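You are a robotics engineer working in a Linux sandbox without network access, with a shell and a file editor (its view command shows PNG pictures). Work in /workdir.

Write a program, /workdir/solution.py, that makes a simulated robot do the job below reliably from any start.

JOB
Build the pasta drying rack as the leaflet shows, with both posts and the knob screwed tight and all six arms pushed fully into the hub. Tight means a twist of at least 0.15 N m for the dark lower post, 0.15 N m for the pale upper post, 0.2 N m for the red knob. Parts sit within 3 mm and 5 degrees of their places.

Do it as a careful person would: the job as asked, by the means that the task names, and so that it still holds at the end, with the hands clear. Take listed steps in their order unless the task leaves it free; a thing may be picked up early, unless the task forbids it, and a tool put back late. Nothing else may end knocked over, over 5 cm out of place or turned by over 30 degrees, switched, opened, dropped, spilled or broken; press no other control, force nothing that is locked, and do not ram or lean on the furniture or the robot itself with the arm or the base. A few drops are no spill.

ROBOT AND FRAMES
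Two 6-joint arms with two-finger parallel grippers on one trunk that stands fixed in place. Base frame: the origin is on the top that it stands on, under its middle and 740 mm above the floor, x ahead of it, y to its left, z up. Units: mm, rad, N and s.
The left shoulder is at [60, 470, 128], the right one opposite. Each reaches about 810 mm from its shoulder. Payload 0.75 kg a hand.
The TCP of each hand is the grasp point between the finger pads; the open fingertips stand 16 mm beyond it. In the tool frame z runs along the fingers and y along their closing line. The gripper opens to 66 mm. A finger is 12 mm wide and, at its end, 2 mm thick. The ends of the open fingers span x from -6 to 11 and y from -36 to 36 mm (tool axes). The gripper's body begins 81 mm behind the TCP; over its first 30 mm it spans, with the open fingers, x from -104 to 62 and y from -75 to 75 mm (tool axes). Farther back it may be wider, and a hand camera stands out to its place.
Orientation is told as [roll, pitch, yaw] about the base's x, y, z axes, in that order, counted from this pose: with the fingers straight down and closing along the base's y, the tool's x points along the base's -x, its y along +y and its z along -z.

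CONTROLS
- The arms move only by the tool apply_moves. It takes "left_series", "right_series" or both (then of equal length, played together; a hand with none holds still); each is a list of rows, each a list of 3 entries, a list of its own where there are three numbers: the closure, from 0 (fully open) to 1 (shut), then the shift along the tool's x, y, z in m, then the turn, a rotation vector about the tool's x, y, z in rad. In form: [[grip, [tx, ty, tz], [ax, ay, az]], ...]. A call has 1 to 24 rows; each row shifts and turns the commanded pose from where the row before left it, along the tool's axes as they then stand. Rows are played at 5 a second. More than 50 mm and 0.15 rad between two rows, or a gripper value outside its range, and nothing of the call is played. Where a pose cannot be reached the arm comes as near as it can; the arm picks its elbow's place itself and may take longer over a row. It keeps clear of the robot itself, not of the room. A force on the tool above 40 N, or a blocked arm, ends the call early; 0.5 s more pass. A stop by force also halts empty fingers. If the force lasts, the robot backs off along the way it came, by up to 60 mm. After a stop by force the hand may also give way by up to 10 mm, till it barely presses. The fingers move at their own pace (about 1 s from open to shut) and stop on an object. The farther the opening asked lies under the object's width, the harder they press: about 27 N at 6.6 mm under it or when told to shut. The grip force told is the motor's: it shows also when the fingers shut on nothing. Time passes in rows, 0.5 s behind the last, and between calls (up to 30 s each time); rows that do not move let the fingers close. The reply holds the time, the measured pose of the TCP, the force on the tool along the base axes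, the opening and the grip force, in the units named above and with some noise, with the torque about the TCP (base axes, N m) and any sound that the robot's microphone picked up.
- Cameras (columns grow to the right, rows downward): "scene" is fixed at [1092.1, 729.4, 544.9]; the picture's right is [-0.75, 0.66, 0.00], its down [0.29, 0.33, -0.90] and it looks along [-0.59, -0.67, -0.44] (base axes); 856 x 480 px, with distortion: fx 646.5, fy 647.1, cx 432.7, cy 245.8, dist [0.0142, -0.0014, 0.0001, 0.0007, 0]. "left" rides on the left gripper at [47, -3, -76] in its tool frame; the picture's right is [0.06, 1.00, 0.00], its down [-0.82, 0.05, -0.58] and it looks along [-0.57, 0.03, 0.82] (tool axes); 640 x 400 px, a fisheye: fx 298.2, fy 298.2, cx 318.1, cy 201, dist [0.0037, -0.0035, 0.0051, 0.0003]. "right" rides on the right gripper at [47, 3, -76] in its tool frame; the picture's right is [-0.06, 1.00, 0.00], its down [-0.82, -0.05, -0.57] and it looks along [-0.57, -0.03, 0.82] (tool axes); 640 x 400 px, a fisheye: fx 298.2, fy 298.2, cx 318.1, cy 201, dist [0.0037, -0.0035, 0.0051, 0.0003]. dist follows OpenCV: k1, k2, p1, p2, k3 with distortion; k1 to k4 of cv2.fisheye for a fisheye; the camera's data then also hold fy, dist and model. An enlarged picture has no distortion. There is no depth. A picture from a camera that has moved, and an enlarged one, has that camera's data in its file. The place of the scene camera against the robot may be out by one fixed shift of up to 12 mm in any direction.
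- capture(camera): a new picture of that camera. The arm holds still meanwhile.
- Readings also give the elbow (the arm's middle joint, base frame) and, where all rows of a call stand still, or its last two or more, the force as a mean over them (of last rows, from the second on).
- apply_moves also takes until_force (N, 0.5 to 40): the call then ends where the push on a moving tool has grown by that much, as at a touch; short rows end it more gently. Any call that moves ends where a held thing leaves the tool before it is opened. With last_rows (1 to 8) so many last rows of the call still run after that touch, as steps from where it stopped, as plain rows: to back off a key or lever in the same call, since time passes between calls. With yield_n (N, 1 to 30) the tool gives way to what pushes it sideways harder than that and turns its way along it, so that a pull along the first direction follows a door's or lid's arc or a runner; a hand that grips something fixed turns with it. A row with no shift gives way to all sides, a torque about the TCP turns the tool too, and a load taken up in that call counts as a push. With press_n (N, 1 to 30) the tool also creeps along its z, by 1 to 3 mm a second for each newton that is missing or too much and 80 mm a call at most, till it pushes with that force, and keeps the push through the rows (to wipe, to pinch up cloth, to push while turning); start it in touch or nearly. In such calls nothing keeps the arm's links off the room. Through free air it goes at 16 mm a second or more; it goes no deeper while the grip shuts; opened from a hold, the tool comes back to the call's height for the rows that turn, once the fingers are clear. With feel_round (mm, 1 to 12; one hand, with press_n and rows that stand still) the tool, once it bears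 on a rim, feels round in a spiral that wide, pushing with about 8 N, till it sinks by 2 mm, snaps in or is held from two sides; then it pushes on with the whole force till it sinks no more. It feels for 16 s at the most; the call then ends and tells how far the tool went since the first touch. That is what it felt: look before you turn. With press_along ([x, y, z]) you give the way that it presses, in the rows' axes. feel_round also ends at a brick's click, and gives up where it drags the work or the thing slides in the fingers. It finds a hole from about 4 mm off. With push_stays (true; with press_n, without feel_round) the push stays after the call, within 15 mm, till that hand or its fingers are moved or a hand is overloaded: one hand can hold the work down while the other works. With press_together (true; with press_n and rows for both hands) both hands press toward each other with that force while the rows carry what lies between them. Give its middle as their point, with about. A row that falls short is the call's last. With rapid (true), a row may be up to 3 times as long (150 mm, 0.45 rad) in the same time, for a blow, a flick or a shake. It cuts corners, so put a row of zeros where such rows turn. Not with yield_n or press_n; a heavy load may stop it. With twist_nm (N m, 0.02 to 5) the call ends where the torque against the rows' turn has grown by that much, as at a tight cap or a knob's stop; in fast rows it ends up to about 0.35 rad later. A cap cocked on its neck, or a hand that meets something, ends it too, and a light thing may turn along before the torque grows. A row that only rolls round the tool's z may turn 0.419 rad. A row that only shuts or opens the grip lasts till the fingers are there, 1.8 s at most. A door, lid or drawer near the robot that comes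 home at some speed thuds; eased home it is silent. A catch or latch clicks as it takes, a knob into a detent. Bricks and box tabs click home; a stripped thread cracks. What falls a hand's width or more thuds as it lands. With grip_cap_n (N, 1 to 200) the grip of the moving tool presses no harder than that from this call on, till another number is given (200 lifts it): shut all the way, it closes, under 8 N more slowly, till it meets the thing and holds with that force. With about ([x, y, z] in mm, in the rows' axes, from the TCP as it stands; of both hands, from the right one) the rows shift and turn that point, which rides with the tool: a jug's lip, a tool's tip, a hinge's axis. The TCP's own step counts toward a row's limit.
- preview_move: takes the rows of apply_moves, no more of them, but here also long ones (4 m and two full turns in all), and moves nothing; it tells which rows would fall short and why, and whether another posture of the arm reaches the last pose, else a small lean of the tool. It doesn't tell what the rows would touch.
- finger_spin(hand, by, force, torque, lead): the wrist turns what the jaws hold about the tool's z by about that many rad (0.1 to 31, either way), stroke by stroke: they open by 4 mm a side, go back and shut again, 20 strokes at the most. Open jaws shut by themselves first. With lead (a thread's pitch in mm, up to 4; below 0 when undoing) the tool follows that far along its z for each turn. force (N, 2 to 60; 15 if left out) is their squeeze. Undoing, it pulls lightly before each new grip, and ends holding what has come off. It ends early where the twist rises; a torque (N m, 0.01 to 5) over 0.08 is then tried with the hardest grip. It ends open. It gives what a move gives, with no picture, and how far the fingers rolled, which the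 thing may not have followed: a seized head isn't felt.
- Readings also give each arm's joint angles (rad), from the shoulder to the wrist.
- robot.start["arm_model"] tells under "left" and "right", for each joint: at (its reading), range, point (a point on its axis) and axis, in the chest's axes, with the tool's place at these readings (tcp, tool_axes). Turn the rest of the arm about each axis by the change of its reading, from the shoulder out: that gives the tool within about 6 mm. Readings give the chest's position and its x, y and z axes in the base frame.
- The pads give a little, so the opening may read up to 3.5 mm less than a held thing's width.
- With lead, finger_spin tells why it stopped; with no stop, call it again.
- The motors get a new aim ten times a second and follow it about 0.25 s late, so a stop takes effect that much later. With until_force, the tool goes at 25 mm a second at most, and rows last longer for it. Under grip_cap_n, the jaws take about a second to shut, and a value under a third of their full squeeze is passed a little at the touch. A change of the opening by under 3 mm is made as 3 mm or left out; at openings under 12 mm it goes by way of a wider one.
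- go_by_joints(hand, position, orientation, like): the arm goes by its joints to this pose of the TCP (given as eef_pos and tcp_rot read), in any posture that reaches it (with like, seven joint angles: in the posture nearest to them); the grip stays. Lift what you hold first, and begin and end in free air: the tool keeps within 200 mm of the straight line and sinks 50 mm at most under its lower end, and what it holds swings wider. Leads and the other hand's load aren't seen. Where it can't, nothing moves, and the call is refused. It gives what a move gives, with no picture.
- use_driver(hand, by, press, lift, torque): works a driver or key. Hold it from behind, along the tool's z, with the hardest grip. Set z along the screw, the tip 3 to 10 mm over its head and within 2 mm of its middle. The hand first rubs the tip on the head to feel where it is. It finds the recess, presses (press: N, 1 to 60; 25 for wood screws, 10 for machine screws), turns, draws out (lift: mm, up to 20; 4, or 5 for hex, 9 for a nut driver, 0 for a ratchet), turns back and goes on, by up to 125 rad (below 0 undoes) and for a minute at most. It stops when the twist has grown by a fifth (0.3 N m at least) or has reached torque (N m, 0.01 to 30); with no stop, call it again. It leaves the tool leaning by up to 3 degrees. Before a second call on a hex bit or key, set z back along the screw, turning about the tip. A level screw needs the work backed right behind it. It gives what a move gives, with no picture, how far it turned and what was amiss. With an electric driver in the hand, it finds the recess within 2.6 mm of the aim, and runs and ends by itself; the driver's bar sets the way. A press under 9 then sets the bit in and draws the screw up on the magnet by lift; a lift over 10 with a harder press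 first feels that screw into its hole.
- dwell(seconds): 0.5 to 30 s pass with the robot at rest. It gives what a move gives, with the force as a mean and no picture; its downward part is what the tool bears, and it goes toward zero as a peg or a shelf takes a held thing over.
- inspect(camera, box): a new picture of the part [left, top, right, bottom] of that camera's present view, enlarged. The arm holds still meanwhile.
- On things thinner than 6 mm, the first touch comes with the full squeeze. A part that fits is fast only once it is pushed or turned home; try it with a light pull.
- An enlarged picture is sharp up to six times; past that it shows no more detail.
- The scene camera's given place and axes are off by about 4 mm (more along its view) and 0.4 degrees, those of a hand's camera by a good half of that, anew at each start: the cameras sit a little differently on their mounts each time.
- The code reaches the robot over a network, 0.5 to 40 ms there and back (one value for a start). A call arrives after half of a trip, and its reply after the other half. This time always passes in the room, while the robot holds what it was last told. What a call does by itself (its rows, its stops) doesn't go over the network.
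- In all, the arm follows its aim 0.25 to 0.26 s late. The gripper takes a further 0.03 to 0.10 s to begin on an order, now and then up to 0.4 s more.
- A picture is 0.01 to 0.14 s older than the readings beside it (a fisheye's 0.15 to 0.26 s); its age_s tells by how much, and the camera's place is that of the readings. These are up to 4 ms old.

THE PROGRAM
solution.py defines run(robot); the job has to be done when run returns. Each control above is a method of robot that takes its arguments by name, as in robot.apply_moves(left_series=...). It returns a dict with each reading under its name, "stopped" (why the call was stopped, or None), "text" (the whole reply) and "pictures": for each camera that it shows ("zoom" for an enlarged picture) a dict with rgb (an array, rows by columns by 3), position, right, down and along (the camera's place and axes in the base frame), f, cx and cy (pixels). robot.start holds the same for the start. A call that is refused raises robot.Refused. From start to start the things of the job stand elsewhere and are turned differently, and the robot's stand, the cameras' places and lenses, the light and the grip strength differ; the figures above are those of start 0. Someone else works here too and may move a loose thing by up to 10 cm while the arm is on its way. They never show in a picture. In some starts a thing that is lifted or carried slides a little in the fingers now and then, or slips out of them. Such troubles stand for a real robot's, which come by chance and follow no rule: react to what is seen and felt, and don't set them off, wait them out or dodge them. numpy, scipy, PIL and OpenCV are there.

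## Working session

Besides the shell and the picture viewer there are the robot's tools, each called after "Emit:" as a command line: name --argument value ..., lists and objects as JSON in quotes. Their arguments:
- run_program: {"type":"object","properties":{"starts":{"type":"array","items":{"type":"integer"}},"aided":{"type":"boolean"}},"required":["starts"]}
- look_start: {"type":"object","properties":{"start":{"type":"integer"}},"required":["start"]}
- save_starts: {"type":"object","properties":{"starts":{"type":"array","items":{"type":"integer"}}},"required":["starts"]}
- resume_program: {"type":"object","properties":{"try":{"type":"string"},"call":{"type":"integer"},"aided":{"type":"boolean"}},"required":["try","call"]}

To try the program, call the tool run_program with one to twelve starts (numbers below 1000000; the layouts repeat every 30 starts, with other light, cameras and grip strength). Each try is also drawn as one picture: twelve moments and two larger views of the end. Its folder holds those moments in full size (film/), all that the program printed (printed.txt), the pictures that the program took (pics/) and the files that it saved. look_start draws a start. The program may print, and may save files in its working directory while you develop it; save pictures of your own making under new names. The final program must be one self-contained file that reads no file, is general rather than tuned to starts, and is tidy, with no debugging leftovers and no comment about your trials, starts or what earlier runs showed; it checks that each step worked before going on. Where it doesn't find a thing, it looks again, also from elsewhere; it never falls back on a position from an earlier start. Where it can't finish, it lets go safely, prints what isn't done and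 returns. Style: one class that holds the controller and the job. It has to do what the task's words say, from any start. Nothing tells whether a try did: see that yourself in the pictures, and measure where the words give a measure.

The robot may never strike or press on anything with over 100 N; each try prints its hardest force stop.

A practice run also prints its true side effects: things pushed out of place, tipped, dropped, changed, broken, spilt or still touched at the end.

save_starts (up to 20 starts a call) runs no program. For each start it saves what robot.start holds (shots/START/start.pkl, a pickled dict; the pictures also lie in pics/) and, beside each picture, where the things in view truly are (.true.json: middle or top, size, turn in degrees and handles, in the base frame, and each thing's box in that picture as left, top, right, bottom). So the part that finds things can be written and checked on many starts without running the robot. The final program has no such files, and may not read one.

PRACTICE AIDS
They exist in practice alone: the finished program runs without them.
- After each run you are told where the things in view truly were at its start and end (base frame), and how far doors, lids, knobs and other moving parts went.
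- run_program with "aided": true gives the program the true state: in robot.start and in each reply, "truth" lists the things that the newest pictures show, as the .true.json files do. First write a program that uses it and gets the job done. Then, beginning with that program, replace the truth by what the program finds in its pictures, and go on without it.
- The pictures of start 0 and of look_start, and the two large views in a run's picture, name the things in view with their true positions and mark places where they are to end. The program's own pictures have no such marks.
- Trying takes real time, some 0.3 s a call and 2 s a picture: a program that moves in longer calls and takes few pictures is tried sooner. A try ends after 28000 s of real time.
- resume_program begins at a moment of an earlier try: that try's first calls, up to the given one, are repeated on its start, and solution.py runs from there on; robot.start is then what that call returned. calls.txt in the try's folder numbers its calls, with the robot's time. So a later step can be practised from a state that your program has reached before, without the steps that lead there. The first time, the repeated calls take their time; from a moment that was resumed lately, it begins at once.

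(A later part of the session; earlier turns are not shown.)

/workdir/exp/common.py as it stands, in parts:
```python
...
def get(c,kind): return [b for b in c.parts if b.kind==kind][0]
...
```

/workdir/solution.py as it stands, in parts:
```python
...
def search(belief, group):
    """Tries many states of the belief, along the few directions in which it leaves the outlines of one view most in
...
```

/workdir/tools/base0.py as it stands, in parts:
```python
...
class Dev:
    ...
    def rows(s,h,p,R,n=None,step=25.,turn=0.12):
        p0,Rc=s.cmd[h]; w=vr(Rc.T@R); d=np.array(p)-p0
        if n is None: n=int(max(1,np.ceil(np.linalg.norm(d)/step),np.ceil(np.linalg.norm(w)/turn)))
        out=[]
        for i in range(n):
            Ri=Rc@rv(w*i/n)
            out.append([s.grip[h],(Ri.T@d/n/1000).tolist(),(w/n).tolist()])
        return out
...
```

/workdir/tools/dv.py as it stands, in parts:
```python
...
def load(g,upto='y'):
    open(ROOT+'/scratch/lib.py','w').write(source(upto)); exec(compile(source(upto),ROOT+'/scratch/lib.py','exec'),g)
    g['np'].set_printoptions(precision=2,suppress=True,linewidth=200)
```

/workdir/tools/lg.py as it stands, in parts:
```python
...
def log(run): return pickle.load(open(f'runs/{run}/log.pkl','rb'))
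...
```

```bash
cd /workdir; cat > scratch/catch.py <<'EOF'
import re,sys,glob,numpy as np
run=sys.argv[1]
for f in sorted(glob.glob('/workdir/runs/%s_start*/log.txt'%run)):
    L=open(f).read().split('\n'); T=[]; out=[]
    for i,l in enumerate(L):
        m=re.match(r'\[(\d+)\] try (\w+) (\d) (\S+) wiggle (\S+) roll (\S+) \[(.*?)\] \[(.*?)\]',l)
        if m: T.append((int(m[1]),m[2],float(m[4]),float(m[5]),np.array(m[7].split(),float),np.array(m[8].split(),float)))
        m=re.match(r'\[(\d+)\] CAUGHT (\d+) (\w+) \d az (\S+) \S+ rho (\S+)',l)
        if m:
            az=np.radians(float(m[4])); w=np.array([np.cos(az),np.sin(az),0]); a,b,c=T[-3:]
            fell=any('thud' in x or 'did not stay' in x for x in L[i:i+8])
            out.append('%s%d n%d %.1f/%.1f/%.1f hub%+.1f/%+.1f%s'%(m[3][0],int(m[1]),len(T),a[4][2],b[4][2],c[4][2],-(b[5]-a[5])@w,-(c[5]-a[5])@w,' FELL' if fell else '')); T=[]
    print(f.split('/')[-2][9:],' | '.join(out))
EOF
python3 scratch/catch.py 027
```

```text
1 l594 n3 5.2/7.2/6.4 hub+1.9/-0.5 | r644 n3 7.5/7.1/7.0 hub+0.2/-1.2 | l767 n3 6.1/6.2/6.8 hub+4.0/-0.6 | r820 n3 5.3/6.5/6.5 hub+2.1/-1.2 | l989 n3 4.7/6.2/5.9 hub+3.1/-0.9 | r1039 n4 6.5/6.4/6.5 hub+1.5/-0.3
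10 l577 n3 4.5/6.6/6.8 hub+3.9/-0.5 | r624 n3 4.5/6.7/6.8 hub+2.9/-0.1 | l763 n4 5.5/6.2/6.3 hub+3.7/-0.5 | r811 n3 4.7/6.0/7.1 hub+0.8/-0.5 | l956 n3 5.5/6.2/6.3 hub+4.0/-0.3 | r1016 n4 5.4/6.9/7.2 hub+0.8/-0.6
11 
13 l663 n3 4.4/6.6/6.6 hub+3.2/+0.0 | r711 n3 5.3/6.6/6.9 hub+2.5/-1.1
14 l611 n4 6.1/6.2/6.5 hub+3.6/-0.9 | r661 n3 5.1/13.8/14.7 hub+0.1/-2.9 | l800 n3 5.0/6.2/6.5 hub+6.3/+0.1 | r847 n3 4.9/6.0/6.1 hub+0.2/-0.6 | l1022 n3 4.9/6.4/6.3 hub+4.4/-0.5 | r1068 n4 5.8/6.5/6.3 hub+1.6/-0.7 FELL | r1127 n3 4.8/6.3/6.3 hub+1.1/-0.6
17 l646 n3 5.5/6.9/7.2 hub+3.7/-0.1 | r698 n3 4.6/5.5/5.4 hub+3.7/-0.3 | l841 n3 3.9/7.6/7.1 hub+3.3/+0.4 | r893 n3 3.9/5.7/5.5 hub+1.9/+0.1 | l1098 n3 4.8/7.1/7.5 hub+3.0/-0.7 | r1149 n3 4.1/5.7/5.8 hub+1.7/-0.5
19 l590 n3 4.8/6.5/6.7 hub+4.7/-0.9 | r633 n3 5.6/6.1/6.6 hub+0.4/-0.6 | l843 n3 5.8/14.9/15.2 hub+0.1/-4.1 | r894 n3 3.3/13.9/16.2 hub+0.0/-1.8 | l1031 n3 5.3/7.0/7.4 hub+4.6/-0.5 FELL
2 l511 n3 4.0/6.3/6.3 hub+5.0/-0.1 | r565 n4 5.9/5.7/5.6 hub+1.5/-0.1 | l702 n3 3.7/4.8/6.4 hub+5.0/-0.6 | r748 n3 4.9/6.7/6.5 hub+1.6/-0.1 | l891 n3 6.0/6.3/6.4 hub+4.6/-0.3 | r937 n3 6.1/6.4/6.4 hub+2.7/-0.5
3 l733 n3 4.7/6.6/7.0 hub+6.0/-0.4 | r789 n4 5.0/6.6/6.6 hub+0.5/-0.6 | l963 n7 5.0/6.7/6.9 hub+4.7/-0.4 | r1007 n3 5.8/6.7/6.8 hub+2.2/-0.3 | l1151 n3 5.2/6.5/6.8 hub+5.2/+0.1 | r1321 n23 3.9/13.8/14.4 hub+0.1/-2.2
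5 l744 n3 5.8/6.3/4.8 hub+3.3/-0.0 FELL | l803 n4 5.7/14.7/16.1 hub+0.1/-3.2 | r853 n3 6.2/6.5/6.5 hub+4.9/+0.5 | l987 n4 6.1/5.9/6.5 hub+4.6/-1.8 | r1041 n4 6.8/6.4/6.7 hub+1.7/-0.5 | l1179 n3 6.3/6.0/6.4 hub+3.7/-1.1 | r1232 n3 4.4/6.6/7.0 hub+1.4/-0.7
8 l617 n3 5.3/7.1/6.9 hub+3.2/+0.5 | r665 n3 5.9/8.2/7.2 hub+3.0/-0.4 | l794 n3 5.7/7.1/7.2 hub+3.9/-0.1 | r846 n4 6.0/6.3/5.6 hub+1.5/-0.8 FELL | r924 n3 4.8/5.9/5.9 hub+1.9/-0.7 | l1099 n3 6.6/7.1/7.6 hub+3.2/-0.8
9 l675 n4 6.6/6.6/7.0 hub+4.2/-0.9 | r722 n3 3.8/6.3/6.7 hub+1.9/-0.7 | l859 n3 5.6/6.5/6.5 hub+4.1/-0.8 | r912 n4 5.5/6.5/6.9 hub+0.7/-0.3 | l1054 n3 5.8/6.7/6.5 hub+4.3/+0.0 | r1099 n4 6.6/6.7/6.9 hub+0.7/-0.8
```

```bash
cd /workdir; cat tools/lg.py tools/pv.py; python3 - <<'EOF'
import pickle,numpy as np
np.set_printoptions(precision=1,suppress=True,linewidth=200)
for n,a,b,h in ((19,1022,1034,'left'),(8,837,850,'right')):
    L=pickle.load(open('/workdir/runs/027_start%d/log.pkl'%n,'rb'))
    for d in L[a-1:b]:
        if d['call']=='apply_moves': print(d['n'],d['time_s'],len(d['kw'].get(h+'_series',[])),d[h+'_eef_pos'],d.get(h+'_mean force',d[h+'_ft_force']),d[h+'_opening'],d['stopped'],'thud' in d['text'])
EOF
```

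```text
import sys,time,copy,glob,os; sys.path.insert(0,'/workdir/tools'); import dv; dv.load(globals()); exec(open('tools/draw.py').read()); exec(open('tools/fake.py').read())
def state(path):
    c=RackBuilder.__new__(RackBuilder); n,d=pickle.load(open(path,'rb')); c.__dict__.update(d); return c
def log(run): return pickle.load(open(f'runs/{run}/log.pkl','rb'))
def rp(name):
    c=RackBuilder.__new__(RackBuilder); d,a,k=pickle.load(open(f'scratch/rp_{name}.pkl','rb')); c.__dict__.update(d); return c,a,k
# python3 tools/pv.py RUN call call ... -> scratch/a.png (raw pictures of those calls, two per row)
import cv2,numpy as np,glob,sys,os,pickle
D='/workdir/runs/'+sys.argv[1]
REC=pickle.load(open(D+'/log.pkl','rb')); F=[f for f in sorted(glob.glob(D+'/pics/*.png'),key=lambda f:int(os.path.basename(f).split('_')[0])) if not os.path.basename(f).startswith('000')]
M=dict(zip([d['n'] for d in REC if d['call'] in('inspect','capture')],F))
ims=[cv2.imread(M[int(a)]) for a in sys.argv[2:]]; ims=[cv2.resize(i,(int(i.shape[1]*480/i.shape[0]),480)) for i in ims]
rows=[np.hstack(ims[i:i+2]) for i in range(0,len(ims),2)]; w=max(r.shape[1] for r in rows)
cv2.imwrite('/workdir/scratch/a.png',np.vstack([np.pad(r,((0,0),(0,w-r.shape[1]),(0,0))) for r in rows]))
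1023 1970.1 10 [353.3, 68.1, 230.6] [-1.9, 5.1, -3.5] 9.8 None False
1026 1973.7 10 [356.0, 62.1, 230.7] [-4.2, 7.4, -2.2] 9.8 None False
1029 1977.2 10 [354.6, 66.2, 232.0] [-0.7, 0.5, -3.2] 9.8 None False
1032 1980.0 6 [354.4, 65.8, 234.5] [-7.4, 13.0, -7.6] 9.8 None False
1033 1982.0 1 [354.5, 66.1, 234.7] [0.82, -0.26, 0.93] 33.6 None True
1034 1984.5 10 [347.1, 75.7, 267.3] [7.1, -8.7, 4.9] 33.6 None False
838 1670.0 17 [405.2, -88.9, 229.0] [-0.8, -1.4, -4.9] 8.3 None False
841 1673.7 10 [405.6, -86.7, 230.9] [-13.4, -14.4, -7.9] 8.3 None False
844 1677.1 9 [404.3, -89.5, 227.9] [10.3, 13.0, 2.8] 8.3 None False
847 1679.8 6 [403.8, -89.5, 227.9] [4.5, 3.7, 2.7] 8.0 None False
848 1681.0 1 [403.7, -89.6, 228.0] [-2.62, -1.85, -1.94] 34.2 None True
849 1683.5 10 [407.0, -101.7, 259.7] [10.2, 9.0, 7.4] 34.2 None True
```

```bash
cd /workdir; cat > scratch/catch2.py <<'EOF'
import re,sys,glob,numpy as np,pickle
np.set_printoptions(precision=1,suppress=True,linewidth=200,sign='+',floatmode='fixed')
run=sys.argv[1]; rows=[]
for f in sorted(glob.glob('/workdir/runs/%s_start*/log.txt'%run)):
    L=open(f).read().split('\n'); T=[]; R={d['n']:d for d in pickle.load(open(f[:-3]+'pkl','rb'))}
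    for i,l in enumerate(L):
        m=re.match(r'\[(\d+)\] try (\w+) (\d) (\S+) wiggle (\S+) roll (\S+) \[(.*?)\] \[(.*?)\]',l)
        if m: T.append((int(m[1]),m[2],float(m[4]),float(m[5]),np.array(m[7].split(),float),np.array(m[8].split(),float)))
        m=re.match(r'\[(\d+)\] CAUGHT (\d+) (\w+) \d az (\S+) \S+ rho (\S+)',l)
        if m:
            az=np.radians(float(m[4])); w=np.array([np.cos(az),np.sin(az),0]); A=np.array([-w,np.cross([0,0,1],w),[0,0,1]]); h=m[3]; n=int(m[1])
            fell=any('thud' in x or 'did not stay' in x for x in L[i:i+8])
            p=lambda k:A@np.array(R[k][h+'_eef_pos']); p0=p(T[0][0]-3)
            if T[-2][4][2]<9: rows.append((fell,f.split('/')[-2][9:],h[0],n,[p(k)-p0 for k in (T[-3][0],T[-2][0],T[-1][0],n+1)],R[n+1][h+'_opening'],R[n][h+'_opening']))
            T=[]
rows.sort(key=lambda r:(-r[0],r[2]))
for r in rows[:4]+rows[4::2]: print('FELL' if r[0] else '    ',r[1],r[2],r[3],*r[4],r[6],r[5])
EOF
python3 scratch/catch2.py 027
```

```text
Traceback (most recent call last):
  File "/workdir/scratch/catch2.py", line 13, in <module>
    p=lambda k:A@np.array(R[k][h+'_eef_pos']); p0=p(T[0][0]-3)
                                                  ~^^^^^^^^^^^
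  File "/workdir/scratch/catch2.py", line 13, in <lambda>
    p=lambda k:A@np.array(R[k][h+'_eef_pos']); p0=p(T[0][0]-3)
                          ~~~~^^^^^^^^^^^^^^
KeyError: 'left_eef_pos'
```

```bash
cd /workdir; python3 tools/pv.py 027_start19 1027 1028 1030 1031
```

```text
(no output)
```

View /workdir/scratch/a.png

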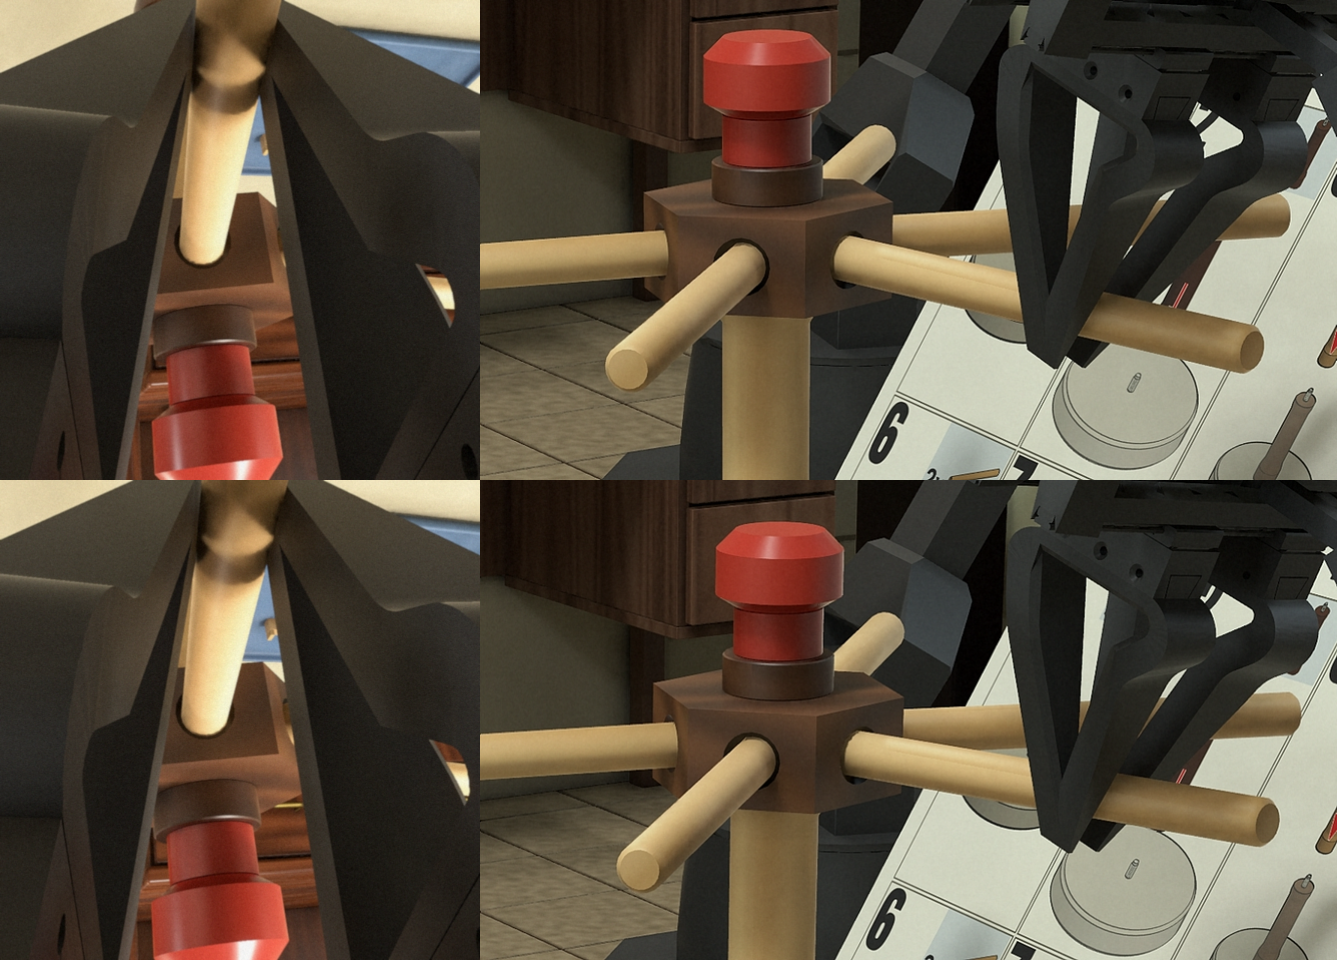

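```bash
cd /workdir; sed -i "s/p=lambda k:A@np.array(R\[k\]\[h+'_eef_pos'\])/p=lambda k:A@np.array(R[max(j for j in range(k-8,k+1) if h+'_eef_pos' in R[j])][h+'_eef_pos'])/" scratch/catch2.py; python3 scratch/catch2.py 027
```

```text
Traceback (most recent call last):
  File "/workdir/scratch/catch2.py", line 14, in <module>
    if T[-2][4][2]<9: rows.append((fell,f.split('/')[-2][9:],h[0],n,[p(k)-p0 for k in (T[-3][0],T[-2][0],T[-1][0],n+1)],R[n+1][h+'_opening'],R[n][h+'_opening']))
                                                                                                                                             ~~~~^^^^^^^^^^^^^^
KeyError: 'left_opening'
```

```bash
cd /workdir; sed -i "s/R\[n\]\[h+'_opening'\]/R[n+1][h+'_grasp_force']/" scratch/catch2.py; python3 scratch/catch2.py 027
```

```text
FELL 19 l 1031 [+8.0 -0.2 +0.8] [+14.5  -1.3  +0.9] [+10.1  -1.0  +2.2] [+10.5  -0.7  +4.7] 33.3 9.8
FELL 5 l 744 [+8.3 +0.2 +0.7] [+12.3  -1.4  +0.2] [+7.6 -0.4 +2.6] [+7.6 -0.4 +2.8] 33.0 8.4
FELL 14 r 1068 [+9.3 +0.8 -1.6] [+11.8  +2.7  -1.2] [+8.1 +0.6 +0.4] [+8.9 +0.8 +0.4] 29.7 10.5
FELL 8 r 846 [+9.6 -1.2 -1.2] [+11.7  -0.3  +0.7] [+9.2 -2.2 -2.3] [+9.3 -2.7 -2.3] 26.5 8.0
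     1 l 594 [+7.6 -0.5 -0.6] [+12.5  -1.8  -0.9] [+9.0 -0.5 -0.6] [+9.3 -0.1 -0.5] 24.0 8.4
     1 l 989 [+8.3 -0.6 +0.3] [+13.2  -1.9  -0.8] [+9.1 -0.6 -2.1] [+9.6 +0.2 -1.3] 23.3 8.4
     10 l 763 [+8.0 +0.3 -1.6] [+12.6  -1.2  -1.0] [+8.5 -0.1 +1.3] [+8.7 +0.2 +1.3] 33.1 8.4
     13 l 663 [+7.9 +1.7 +1.8] [+13.4  -1.7  -0.4] [+9.7 -0.1 +0.1] [+9.8 -0.0 +0.1] 27.0 9.0
     14 l 800 [+8.1 -0.1 -0.2] [+15.4  -1.2  +0.8] [+9.8 -0.6 +2.0] [+9.7 -0.4 +3.3] 29.2 8.5
     17 l 646 [+6.9 +1.2 +1.5] [+12.3  -3.0  +0.4] [+8.0 -1.5 -2.5] [+8.5 -1.5 -2.2] 31.6 9.0
     17 l 1098 [+7.6 +0.6 -1.5] [+13.4  -0.5  +0.1] [+9.6 +0.3 -0.8] [+9.7 +0.6 -0.7] 32.2 8.5
     2 l 511 [+7.1 +1.4 +0.3] [+14.7  -0.5  +2.0] [+9.5 -0.4 +3.3] [+9.8 -0.6 +3.6] 33.0 8.5
     2 l 891 [+8.1 -1.1 -0.4] [+12.8  -2.9  -0.1] [+7.8 -2.0 +1.5] [+8.4 -2.2 +1.7] 33.0 8.5
     3 l 963 [+7.8 +0.6 +0.1] [+14.4  -0.1  +1.8] [+10.0  -0.1  +1.6] [+10.4  +0.0  +2.0] 27.1 10.6
     5 l 987 [+10.9  -0.4  +1.1] [+15.2  -1.1  +2.0] [+10.1  +0.1  +3.4] [+10.7  -0.1  +4.4] 33.1 8.6
     8 l 617 [+8.7 +0.9 +0.2] [+13.6  -2.0  -0.9] [+10.4  -0.5  -0.1] [+10.9  -0.6  +0.0] 26.9 8.3
     8 l 1099 [+9.6 +0.3 -0.4] [+13.2  -1.1  -0.1] [+9.5 -0.1 +0.0] [+9.9 -0.2 +0.3] 27.1 8.6
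     9 l 859 [+8.8 -0.4 +1.0] [+13.7  -2.3  +2.2] [+9.3 -0.8 +1.5] [+10.0  -0.3  +2.0] 28.0 8.6
     1 r 644 [+8.7 +1.2 +0.1] [+9.6 +2.3 +1.4] [+8.2 -0.9 +0.0] [+8.4 -1.3 +0.6] 23.9 10.7
     1 r 1039 [+10.2  +0.7  +0.3] [+11.8  +1.6  +1.1] [+10.1  -1.1  -0.2] [+10.4  -1.2  +0.2] 24.3 10.7
     10 r 811 [+8.0 -0.6 -0.3] [+10.6  +1.9  -0.9] [+9.1 -1.3 -4.4] [+9.7 -1.1 -4.7] 32.9 8.8
     13 r 711 [+8.2 +0.0 +1.2] [+11.8  +2.2  +1.9] [+8.7 +0.0 -1.0] [+9.2 +0.1 -0.5] 27.2 10.4
     14 r 1127 [+7.5 -0.6 +2.2] [+9.9 +1.2 +2.8] [+8.0 +0.8 +0.2] [+8.1 +0.5 +0.5] 29.1 10.5
     17 r 893 [+6.9 -0.8 -1.2] [+10.7  +1.2  -2.0] [+8.8 +0.1 -0.2] [+8.9 -0.2 -0.2] 31.8 8.5
     19 r 633 [+8.6 +0.0 +0.7] [+9.9 +0.2 +2.2] [+8.7 -0.7 -0.7] [+9.1 -1.1 -0.3] 33.0 10.4
     2 r 748 [+6.8 -0.6 -0.8] [+10.4  +0.6  -0.2] [+8.6 -0.6 -3.1] [+8.7 -0.5 -3.0] 33.3 8.2
     3 r 789 [+8.3 -0.1 -1.1] [+10.5  +1.3  -0.3] [+9.2 +0.6 +0.7] [+9.9 +1.4 +0.6] 27.5 8.6
     5 r 853 [+8.2 -0.6 +1.0] [+13.4  +3.6  +0.6] [+8.9 +1.1 -1.1] [+9.0 +1.3 -2.0] 33.1 8.2
     5 r 1232 [+7.3 -0.3 +1.7] [+10.8  +2.1  +2.1] [+8.8 -0.4 -0.7] [+9.1 -0.7 -0.8] 32.5 10.6
     8 r 924 [+6.7 +0.1 +1.3] [+10.0  +0.8  +2.5] [+8.0 +1.2 -3.2] [+8.4 +1.0 -0.5] 27.0 10.6
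     9 r 912 [+8.3 -0.3 +2.2] [+9.7 +2.2 +0.3] [+9.4 -1.0 -1.2] [+9.1 -1.5 +0.5] 28.1 10.6
```

```bash
cd /workdir; cat tools/replay.py; cp solution.py scratch/sol_027.py; sed -n '1025,1036p' runs/027_start19/calls.txt | cut -c1-150; python3 - <<'EOF'
import re,glob,numpy as np
for f in sorted(glob.glob('/workdir/runs/027_start*/log.txt')):
    L=[l for l in open(f).read().split('\n') if ' try ' in l or 'CAUGHT' in l or 'did not stay' in l]; o=[]
    for i,l in enumerate(L):
        if 'CAUGHT' in l:
            g=lambda x:np.array(re.search(r'\[([^\]]*)\] \[',x[8:])[1].split(),float)
            a,b=g(L[i-2]),g(L[i-1]); o.append('%+.1f%+.1f>%+.1f%+.1f rho%s%s'%(a[0],a[1],b[0],b[1],l.split()[-1],'F' if i+1<len(L) and 'did not' in L[i+1] else 'late'*int(a[2]>9)))
    print(f.split('/')[-2][9:],' | '.join(o))
EOF
```

```text
# python3 tools/replay.py RUN CALL METHOD [skip [checkpoint 'code using c']] -> scratch/rp_RUN_CALL.pkl = (builder dict, args) on entering METHOD once CALL calls are made
import sys,os,pickle,json,glob
run,N,method=sys.argv[1],int(sys.argv[2]),sys.argv[3]; skip=[int(sys.argv[4]) if len(sys.argv)>4 else 0]
D='/workdir/runs/'+run; W='/workdir/scratch/rp_%s_%d'%(run,N); os.makedirs(W,exist_ok=True); os.chdir(W); RUN=run
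exec(compile(open(D+'/solution.py').read(),D+'/solution.py','exec'))
REC=pickle.load(open(D+'/log.pkl','rb')); FILES=[f for f in sorted(glob.glob(D+'/pics/*.png'),key=lambda f:int(os.path.basename(f).split('_')[0])) if not os.path.basename(f).startswith('000')]
class Rep:
    Refused=KeyError
    def __init__(s):
        s.start=pickle.load(open(D+'/start.pkl' if os.path.exists(D+'/start.pkl') else '/workdir/shots/%s/start.pkl'%RUN.split('start')[1],'rb')); s.i=0
    def __getattr__(s,name):
        if name.startswith('__'): raise AttributeError(name)
        def f(**kw):
            pic=('inspect','capture')
            if name not in pic and REC[s.i]['call'] in pic: return dict([d for d in REC[:s.i] if d['call'] not in pic][-1])
            while name in pic and REC[s.i]['call'] not in pic: ME[0].note_readings(REC[s.i]); s.i+=1
            d=dict(REC[s.i]); s.i+=1; POS[0]=s.i
            if name in('inspect','capture'):
                p=FILES.pop(0); j=json.load(open(p[:-3]+'json')); j['rgb']=cv2.imread(p)[...,::-1].copy(); d['pictures']={os.path.basename(p)[:-4].split('_')[1]:j}
            return d
        return f
_m=getattr(RackBuilder,method)
def hook(self,*a,**k):
    if POS[0]>=N:
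        if skip[0]==0:
            self.robot=None; pickle.dump((self.__dict__,a,k),open(W+'.pkl','wb')); print('saved at',POS[0],flush=True); os._exit(0)
        skip[0]-=1
    return _m(self,*a,**k)
setattr(RackBuilder,method,hook); checkpoint=lambda *a:None
ME=[None]; POS=[0]; _c=RackBuilder.call
def call2(self,*a,**k): ME[0]=self; return _c(self,*a,**k)
RackBuilder.call=call2; R=Rep()
if len(sys.argv)>5:
    c=resumed(R,D+'/state_%s.pkl'%sys.argv[5]); R.i=POS[0]=BASE[0]; del FILES[:sum(d['call'] in('inspect','capture') for d in REC[:R.i])]
    RackBuilder.build_stand=lambda s:None; RackBuilder.__init__=lambda s,r:s.__dict__.update(c.__dict__); exec(sys.argv[6])
else: main(R)
1025 1970.2 s inspect
1026 1973.7 s apply_moves
1027 1973.7 s inspect
1028 1973.8 s inspect
1029 1977.2 s apply_moves
1030 1977.2 s inspect
1031 1977.3 s inspect
1032 1980.0 s apply_moves
1033 1982.0 s apply_moves
1034 1984.5 s apply_moves
1035 1984.5 s inspect
1036 1984.7 s inspect
1 -0.3+0.0>-0.3-0.7 rho-0 | +0.4+0.1>+0.4+0.1 rho-0 | -0.9+0.8>-0.5-0.4 rho0 | -0.4+0.6>-0.4+0.2 rho0 | -0.5+0.4>-0.2-0.4 rho-0 | +0.3-0.1>+0.3-0.1 rho-15
10 +0.3+0.2>-0.1-0.3 rho-1 | +0.3+0.1>+0.3-0.5 rho0 | +0.3+0.1>+0.4-0.3 rho-1 | +1.2+0.6>-0.0+0.2 rho-7 | +0.4+0.4>+0.7+2.1 rho7 | -0.4-0.2>-0.4-0.3 rho-15
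11 
13 +0.1+0.3>+0.1-0.3 rho-0 | -0.2+0.6>-0.2+0.5 rho-22
14 -0.0+0.5>-0.1+0.4 rho-1 | -0.2+0.6>+0.1-0.1 rho-27late | -0.6+0.6>-0.6+0.1 rho-0 | +0.0+0.3>-0.1+0.3 rho-7 | -0.2+0.5>-0.3+0.2 rho15 | -0.2+0.5>-0.2-0.5 rho-22F | +0.3+0.5>+0.2+0.4 rho0
17 +0.1+0.4>+0.0-0.2 rho-0 | -0.5+0.4>-0.5+0.2 rho1 | -0.2+0.4>-0.5-0.2 rho-0 | -0.4-0.1>-0.3-0.1 rho-7 | +0.4+0.4>+0.2-0.2 rho8 | +0.1-0.2>+0.2-0.3 rho-22
19 -0.3+0.4>-0.1+0.1 rho-0 | +0.3+0.4>+0.2+0.5 rho0 | +0.2-0.1>+0.3+0.2 rho27late | +0.2+0.4>-0.2+0.3 rho-27late | +0.1+0.5>-0.1+0.2 rho8F
2 +0.3+0.4>+0.2+0.0 rho-0 | +0.6+0.6>+0.3+0.3 rho-7 | -0.5+0.2>-0.4-0.3 rho-1 | -0.5-0.1>-0.3-0.2 rho-7 | -0.5+0.3>-0.5-0.1 rho-0 | -0.0+0.6>-0.3+0.2 rho-7
3 +0.3+0.7>+0.2+0.2 rho0 | +0.4+0.1>+0.3-0.1 rho0 | -0.1+0.6>-0.1+0.2 rho-0 | +0.3+0.4>+0.3+0.0 rho1 | +0.0+0.6>-0.1+0.1 rho7 | +0.3-0.0>-0.3+0.4 rho-27late
5 -0.3+0.6>-0.2+0.3 rho-1F | -0.1+0.1>-0.3+0.5 rho27late | -0.2+0.2>-0.0-0.7 rho-7 | -0.1+0.4>-0.3+0.1 rho-1 | -0.4-0.1>-0.4-0.3 rho-14 | -0.2+0.1>-0.2-0.4 rho-1 | -0.5-0.1>-0.4-0.4 rho-22
8 +0.0+0.5>-0.1-0.1 rho-0 | +1.5+1.5>+0.5+0.3 rho0 | +0.4+0.5>+0.3-0.4 rho-0 | +0.1+0.0>+0.0+0.0 rho1F | -0.4+0.5>-0.4+0.5 rho2 | +0.3+0.4>+0.2-0.2 rho-0
9 -0.2+0.5>-0.3+0.1 rho-1 | -0.2+0.6>-0.2+0.3 rho-15 | -0.4+0.6>-0.4+0.3 rho-0 | -0.3+0.5>-0.2+0.4 rho-14 | +0.3+0.5>+0.2+0.1 rho7 | +0.2+0.5>+0.4+0.5 rho-22
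```

```bash
cd /workdir; for f in runs/026_start*/log.txt; do echo -n "$(echo $f | cut -d/ -f2 | cut -c10-) "; grep "CAUGHT\|thud\|did not stay" $f | cut -d' ' -f2- | sed 's/CAUGHT/C/; s/twist/tw/' | tr "\n" "|" | cut -c1-330; echo; done; grep " try \|CAUGHT" runs/027_start3/log.txt | tail -24 | cut -c1-90
```

```text
0 C left 5 az 112 tw 0 rho -0|C right 2 az -68 tw 0 rho -15|C LATE left 0 tw -27|C right 3 az -75 tw 0 rho -15|

10 
11 TROUBLE mount the upper post did not stay on its stud |C LATE left 2 tw -120|C right 5 az -80 tw 0 rho -7|

14 C left 5 az 90 tw 0 rho -0|C right 2 az -90 tw 0 rho -0|

16 C left 0 az 77 tw 0 rho 1|C right 3 az -103 tw 0 rho 0|C left 1 az 104 tw 0 rho 0|C right 4 az -75 tw 0 rho -15|C left 2 az 108 tw 0 rho 15|C right 5 az -71 tw 0 rho -23|

17 C LATE left 0 tw -93|C right 3 az -109 tw 0 rho 0|

19 
2 C left 5 az 77 tw 0 rho -0|C right 2 az -103 tw 0 rho -0|

3 
5 C left 5 az 83 tw -39 rho 39|C right 2 az -97 tw 0 rho 0|

8 C left 0 az 86 tw 0 rho 0|C right 3 az -94 tw 0 rho 0|C left 1 az 104 tw 0 rho 0|C right 4 az -77 tw 0 rho 0|  TEXT ['heard: thud']|TROUBLE fit_pair a wooden arm did not stay in its hole Traceback (most recent call last):|   raise RuntimeError("a wooden arm did not stay in its hole")|a wooden arm did not stay in its hole|C right

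9 C LATE left 5 tw -66|C right 2 az -61 tw 0 rho -7|

[1195] try right 5 5.50 wiggle 0 roll 0 [1.92 3.51 0.06] [371.44 -49.98 216.16]
[1198] try right 5 5.50 wiggle 0.90 roll 0 [2.37 1.97 0.34] [371.47 -50.23 216.13]
[1201] try right 5 5.50 wiggle 1.60 roll 0 [ 1.78 -1.85  1.04] [371.58 -50.01 216.25]
[1204] try right 5 -4 wiggle 0.00 roll 0 [-1.08 -1.44 -3.1 ] [371.99 -50.19 216.37]
[1217] try right 5 5.50 wiggle 0 roll 0 [ 1.34 -0.47  1.09] [371.71 -49.1  216.72]
[1220] try right 5 5.50 wiggle 0.90 roll 0 [ 1.38 -0.08  1.29] [371.54 -49.55 216.69]
[1223] try right 5 5.50 wiggle 1.60 roll 0 [ 0.82 -1.17  1.5 ] [371.77 -49.37 216.83]
[1226] try right 5 -4 wiggle 0.00 roll 0 [-1.05 -0.98 -3.4 ] [372.11 -49.16 216.93]
[1242] try right 5 5.50 wiggle 0 roll 0 [0.8  0.04 1.27] [371.66 -48.74 217.13]
[1245] try right 5 5.50 wiggle 0.90 roll 0 [ 0.99 -0.64  1.27] [371.69 -48.6  217.19]
[1248] try right 5 5.50 wiggle 1.60 roll 0 [ 1.1  -1.09  1.29] [371.5  -48.47 217.24]
[1251] try right 5 -4 wiggle 0.00 roll 0 [ 0.14  1.27 -3.1 ] [371.56 -49.34 217.18]
[1264] try right 5 5.50 wiggle 0 roll 0 [-0.07  1.07  1.18] [371.46 -48.6  217.34]
[1269] try right 5 5.50 wiggle 0.90 roll 0 [ 2.    0.59 -2.39] [371.12 -48.23 217.27]
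[1272] try right 5 5.50 wiggle 1.60 roll 0 [ 2.37 -0.52  1.53] [369.95 -45.96 217.63]
[1275] try right 5 -4 wiggle 0.00 roll 0 [-0.06  2.36  0.8 ] [371.04 -49.38 217.08]
[1300] try right 5 5.50 wiggle 0 roll 0 [2.04 9.37 0.41] [370.57 -51.16 216.29]
[1303] try right 5 5.50 wiggle 0.90 roll 0 [2.37 4.35 0.96] [370.75 -50.84 216.29]
[1306] try right 5 5.50 wiggle 1.60 roll 0 [ 0.28 -0.18  6.11] [370.67 -51.69 216.17]
[1309] try right 5 13.50 wiggle 0.00 roll 0 [0.39 0.52 7.23] [371.87 -49.95 216.46]
[1312] try right 5 1.73 wiggle 0.00 roll 0 [0.29 0.38 3.88] [371.99 -51.72 216.17]
[1315] try right 5 13.50 wiggle 0.00 roll 0 [ 0.27 -0.   13.83] [372.49 -51.53 216.18]
[1321] try right 5 8.91 wiggle 0.00 roll 27 [-0.33  0.37 14.45] [373.07 -53.75 216.58]
[1321] CAUGHT 1 right 5 az -76 14.41 rho -27
```

```bash
cd /workdir; for p in "3 172" "3 605" "3 638" "19 506" "11 182" "14 318" "17 561"; do set -- $p; echo "== $1"; awk -v e=$2 -F'[][]' '$2>=e-14 && $2<=e' runs/027_start$1/log.txt | grep "  end\|gap\|stroke\|STOP\|held" | tail -5 | cut -c1-135; done
```

```text
== 3
[158] gap 1 0.51 [401.86 -29.28   0.73] [-0.15  0.1 ] [-0.05  0.16]
[164]   end [-1.37 -1.05  1.14] T [ 0.15 -0.23  0.04] F [-18.1 -22.9 -10.3] 30.70
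[169] gap 1 0.52 [401.65 -27.21   0.74] [-0.12  0.1 ] [-0.06  0.1 ]
[172]   STOP stopped in row 16 (right hand): the held thing left the tool; the commanded pose is now the measured one
[172]   end [ 16.61 -16.16   4.08] T [-0.09  0.   -0.06] F [-0.3 -0.5 -0.2] 0.00
== 3
[592]   end [-0.55 -0.12 -1.29] T [-0.3   0.28  0.11] F [0.9 1.2 2.2] 32.40
[595]   end [ 2.73 -2.34  2.96] T [-0.34  0.25  0.05] F [4.7 8.9 6.9] 27.60
[599] gap 2 2.71 [403.51 -32.45   0.73] [0.17 0.03] [0.14 0.11]
[605]   STOP stopped in row 15 (right hand): the held thing left the tool; the commanded pose is now the measured one
[605]   end [ 6.41  0.54 11.23] T [-0.2   0.06 -0.17] F [ 4.5 10.2  6.8] 0.00
== 3
[629]   end [-2.4   0.68  0.62] T [-0.04 -0.29  0.28] F [ -5.9 -18.7 -14.4] 28.60
[638]   STOP stopped in row 7 (right hand): the held thing left the tool; the commanded pose is now the measured one
[638]   end [-0.55 -2.54  1.83] T [ 0.15 -0.14 -0.18] F [-2.3 -3.7 -0.9] 0.00
== 19
[496]   end [ 5.31 -5.16  4.15] T [ 0.14 -0.21  0.5 ] F [ -1.9 -17.1 -12.2] 28.00
[501]   end [ 7.68 -6.28  4.03] T [-0.36  0.39  0.12] F [ 9.6  5.2 11.2] 26.30
[504] gap 2 2.53 [404.   -27.81  -0.04] [-0.42 -0.09] [ 0.11 -0.  ]
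[506]   STOP stopped in row 9 (right hand): the held thing left the tool; the commanded pose is now the measured one
[506]   end [-0.67  5.33 12.28] T [-0.04 -0.1  -0.05] F [-0.6  1.3 -0.1] 0.00
== 11
[172] gap 1 0.68 [437.23  49.41  -0.79] [0.04 0.08] [-0.03  0.09]
[176]   end [ 2.59  5.92 -5.5 ] T [-0.39 -0.16  0.17] F [-13.2  13.2  -3.7] 26.00
[179] gap 1 -6.57 [438.08  52.66  -0.75] [0.03 0.09] [0.1  0.09]
[182]   STOP stopped in row 11 (left hand): the held thing left the tool; the commanded pose is now the measured one
[182]   end [ 1.07  4.23 -1.88] T [ 0.1   0.21 -0.02] F [ 5.6 -5.2  7.8] 0.00
== 14
[307]   end [ 0.42  1.05 -9.06] T [ 0.42 -0.33  0.2 ] F [ -5.4 -17.1  -3.7] 25.20
[311] gap 3 1.53 [430.3  -10.39  -0.31] [ 0.01 -0.  ] [-0.07  0.18]
[312]   end [-0.07  0.48  0.08] T [ 0.13 -0.3   0.21] F [-10.3 -25.2  -2.7] 28.20
[318]   STOP stopped in row 24 (right hand): the held thing left the tool; the commanded pose is now the measured one
[318]   end [ 3.6  -3.49  7.38] T [ 0.15 -0.18  0.22] F [-4.6 -9.7 -4.9] 5.80
== 17
[549]   end [-1.2  -0.73  0.41] T [-0.03 -0.22  0.47] F [ -6.4 -17.4  -0.2] 28.80
[552]   end [-7.79  5.84 -1.09] T [ 0.04 -0.09  0.44] F [-13.  -21.6  -3.4] 30.80
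[555] gap 2 -6.36 [432.61 -40.84  -0.93] [0.48 0.43] [0.55 0.04]
[561]   STOP stopped in row 9 (right hand): the held thing left the tool; the commanded pose is now the measured one
[561]   end [ 4.47 -6.19  4.61] T [ 0.14 -0.28 -0.05] F [-3.8 -4.6 -3.6] 0.00
```

```bash
cd /workdir; for n in 3 19 11 10 5 8 9 14 17 1 2 13; do echo -n "$n: "; grep "\] gap\|DONE [dphk]\|\] sits\|\] stroke\|TROUBLE add" runs/027_start$n/log.txt | awk '{if($2=="gap")printf "%.1f ",$4; else if($2=="sits")printf "(%s%.1f) ",($3=="True"?"":"X"),$4; else if($2=="stroke")printf "%s%d/%d ",substr($3,1,1),$4,$5; else if($2=="TROUBLE")printf "!! "; else printf "=%s %.1f\n    ",$3,$4}'; echo; done | grep -v "^ *$"
```

```text
3: (5.6) r46/0 4.3 3.2 2.0 1.2 0.5 0.5 !! (0.5) r46/0 0.5 0.5 =dark 0.5
    (5.5) r18/24 4.4 3.2 2.0 1.1 1.0 =pale 1.5
    (-0.5) =hub 1.1
    (7.7) r19/48 6.2 4.7 3.3 1.9 0.6 2.7 !! (0.2) r21/48 !! (0.5) r19/24 0.5 =knob 1.6
19: (5.5) r19/16 4.8 4.3 3.7 3.1 2.7 2.2 1.7 1.3 0.8 0.3 0.0 -0.0 -0.1 =dark -0.1
    (6.0) r17/24 4.9 3.6 2.4 1.1 1.0 =pale 0.9
    (-0.1) =hub 0.8
    (7.7) r17/40 6.5 5.1 4.1 2.7 1.5 0.6 0.1 2.5 !! (0.2) r21/48 0.7 =knob 1.5
11: (5.6) l18/24 5.2 4.8 4.3 3.9 3.4 3.0 2.6 2.2 1.7 1.3 0.9 0.7 -6.6 !! !! !! !! !! !! 
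10: (5.6) l19/16 5.1 4.7 4.2 3.7 3.2 2.7 2.3 1.8 1.3 0.9 0.6 0.6 0.6 =dark 0.6
    (5.3) l21/48 3.7 2.2 0.6 0.5 =pale 1.1
    (-0.2) =hub 0.9
    (7.8) l19/56 6.3 4.9 3.5 2.1 0.8 0.4 0.4 =knob 1.3
5: (5.6) r14/48 5.3 5.0 4.5 4.5 4.1 3.6 3.4 3.1 2.8 2.4 2.2 1.6 1.5 1.2 0.8 0.8 0.8 =dark 0.8
    (5.4) l15/40 4.4 3.3 2.2 1.0 0.5 0.3 =pale 1.2
    (-0.1) =hub 1.1
    (7.7) l17/56 6.3 5.0 3.7 2.5 1.2 0.5 0.1 0.2 =knob 1.3
8: (5.6) r20/16 5.1 4.5 4.0 3.4 2.9 2.4 1.9 1.4 0.9 0.3 0.1 0.2 =dark 0.2
    (5.7) l18/24 4.2 3.0 1.8 0.9 0.8 =pale 0.9
    (0.2) =hub 1.1
    (7.7) l17/40 6.5 5.2 4.0 2.7 1.4 0.6 0.2 0.2 =knob 1.3
9: (5.7) l19/16 5.2 4.8 4.3 3.8 3.3 2.9 2.5 2.0 1.5 1.1 0.6 0.7 0.6 =dark 0.6
    (5.5) l20/40 4.0 2.4 0.9 0.4 0.4 =pale 1.0
    (-0.1) =hub 0.9
    (7.8) l18/48 6.4 5.1 3.8 2.4 1.1 0.3 0.3 =knob 1.1
14: (5.6) r16/24 5.0 5.0 4.5 4.1 3.8 3.3 2.8 2.6 2.2 1.8 1.4 1.0 0.6 0.5 0.4 =dark 0.4
    (5.7) r19/48 4.3 2.8 1.5 !! (0.8) r19/40 1.1 =pale 1.5
    (-0.8) =hub 0.7
    (7.9) r17/48 6.7 5.4 4.2 2.9 1.7 0.8 0.8 =knob 1.4
17: !! (5.6) r18/32 5.1 4.7 4.2 3.8 3.4 2.9 2.5 2.0 1.5 0.8 0.6 0.5 0.6 =dark 0.6
    (5.5) r18/40 4.2 2.9 1.4 0.4 0.5 =pale 1.1
    (0.0) =hub 1.1
    (7.7) r18/56 6.2 5.0 3.6 2.3 1.0 0.1 -1.3 -6.4 !! (-0.5) r17/40 0.0 =knob 1.1
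1: (5.5) r17/16 4.3 3.5 0.1 3.0 3.0 2.3 2.4 1.3 1.0 0.6 0.4 0.6 =dark 0.6
    (5.6) r19/48 4.3 2.9 1.5 0.6 1.0 =pale 1.6
    (-0.4) =hub 1.2
    (7.7) r17/48 6.3 5.0 3.8 2.5 1.3 0.5 0.1 0.0 =knob 1.2
2: (5.5) l19/40 4.3 2.8 1.4 0.7 0.7 =dark 0.7
    (5.4) l19/40 4.0 2.5 1.2 0.3 0.2 =pale 0.8
    (-0.0) =hub 0.8
    (7.8) l17/40 6.6 5.3 4.0 2.9 1.6 0.7 0.4 0.3 =knob 1.1
13: (5.6) l19/32 5.1 4.7 4.2 3.8 3.3 3.0 2.5 2.1 1.6 1.1 0.8 0.8 0.9 =dark 0.9
    (5.3) l18/24 !! (5.5) l17/24 4.2 3.0 1.8 1.0 0.6 0.6 =pale 1.4
    !! (-0.1) =hub 1.3
    (7.5) l19/48 !! (7.5) l19/48 6.2 4.8 3.3 2.0 0.6 0.2 =knob 1.5
```

```bash
cd /workdir; for p in "13 268" "13 524" "13 768" "5 46" "8 926"; do set -- $p; echo "== $1 $2"; grep -A14 "^\[$2\] TROUBLE" runs/027_start$1/log.txt | grep -v "^ *File\|\^\^\|^\[\|^$" | cut -c1-150 | head -5; done; head -c 0 /dev/null; grep -v "look \|  end" runs/027_start13/log.txt | awk -F'[][]' '$2>=712 && $2<=790' | grep "^\[" | cut -c1-170
```

```text
== 13 268
    self.turn_once(arm, tools(), width, 4.5 * (gap - done * advance > THREADS[body.kind] - 1.8))
    self.slide(arm, tools[0], 6.0, 2.2)
    if self.glide([(arm, self.line(arm, tool))], stride):
    return list(self.solved(arm, np.array([blend(start, tool, (i + 1) / count) for i in range(count)])))
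    raise RuntimeError(f"the {arm.name} arm cannot reach its goal")
== 13 524
    self.turn_once(arm, tools(), width, 4.5 * (gap - done * advance > THREADS[body.kind] - 1.8))
    self.slide(arm, tools[0], 6.0, 2.2)
    if self.glide([(arm, self.line(arm, tool))], stride):
    return list(self.solved(arm, np.array([blend(start, tool, (i + 1) / count) for i in range(count)])))
    raise RuntimeError(f"the {arm.name} arm cannot reach its goal")
== 13 768
    return step(*arguments)
    lean = self.reach_for(arm, hole, angle * 1.07)
    self.travel(arm, self.solved(arm, backed(self.pinch_pose(hole, lean), 30)), 10.0)
    raise RuntimeError(f"the {arm.name} arm cannot reach its goal")
RuntimeError: the right arm cannot reach its goal
== 5 46
    return step(*arguments)
    self.drag(*plan)
    self.lower(arm, shifted(start, way), 8.0, 3)
    if self.glide([(arm, self.line(arm, tool))], stride):
    return list(self.solved(arm, np.array([blend(start, tool, (i + 1) / count) for i in range(count)])))
== 8 926
    self.insert(arm, hole)
    self.leave_in_hole(arm, hole)
    self.slide(arm, backed(arm.joints.at, 35), 8.0)
    if self.glide([(arm, self.line(arm, tool))], stride):
    return list(self.solved(arm, np.array([blend(start, tool, (i + 1) / count) for i in range(count)])))
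[731] push [6. 6.] [0.72 0.32] [14.34 14.23] [15, 13] 
[732] push [9. 9.] [0.99 0.62] [14.34 14.23] [15, 15] 
[733] push [12. 12.] [1.1 0.9] [14.34 14.23] [19, 24] 
[734] push [15. 15.] [1.69 3.72] [14.34 14.23] [21, 23] 
[735] push [15. 15.] [1.95 6.8 ] [14.34 14.23] [22, 24] 
[736] push [15. 15.] [2.21 9.31] [14.34 14.23] [20, 26] 
[737] push [15. 15.] [ 2.19 10.36] [14.34 14.23] [20, 27] 
[738] push [18. 18.] [ 2.3  11.61] [14.34 14.23] [25, 19] 
[739] push [18. 18.] [ 2.42 11.83] [14.34 14.23] [24, 24] 
[740] push [21. 21.] [ 2.65 12.23] [14.34 14.23] [26, 19] 
[741] push [24. 24.] [ 5.47 13.19] [14.34 14.23] [23, 31] 
[742] push [24. 24.] [ 8.22 13.25] [14.34 14.23] [27, 32] 
[743] push [24. 24.] [10.22 13.21] [14.34 14.23] [26, 31] 
[744] push [24. 24.] [12.24 12.97] [14.34 14.23] [29, 32] 
[745] push [24. 24.] [12.28 13.07] [14.34 14.23] [31, 32] 
[746] push [27. 27.] [12.53 12.92] [14.34 14.23] [34, 32] 
[747] push [30. 30.] [13.   12.64] [14.34 14.23] [37, 25] 
[757] pushed hub [441.9  85.9 213.4] yaw 97.8 depth [18.  18.8] off80 [-2.2  1.6] [1.6 1.5] |F| [4, 3]
[757] CHECKPOINT pair0 757
[757] None
[768] TROUBLE straighten the right arm cannot reach its goal Traceback (most recent call last):
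[780] TROUBLE straighten the right arm cannot reach its goal Traceback (most recent call last):
[790] TROUBLE straighten the right arm cannot reach its goal 
```

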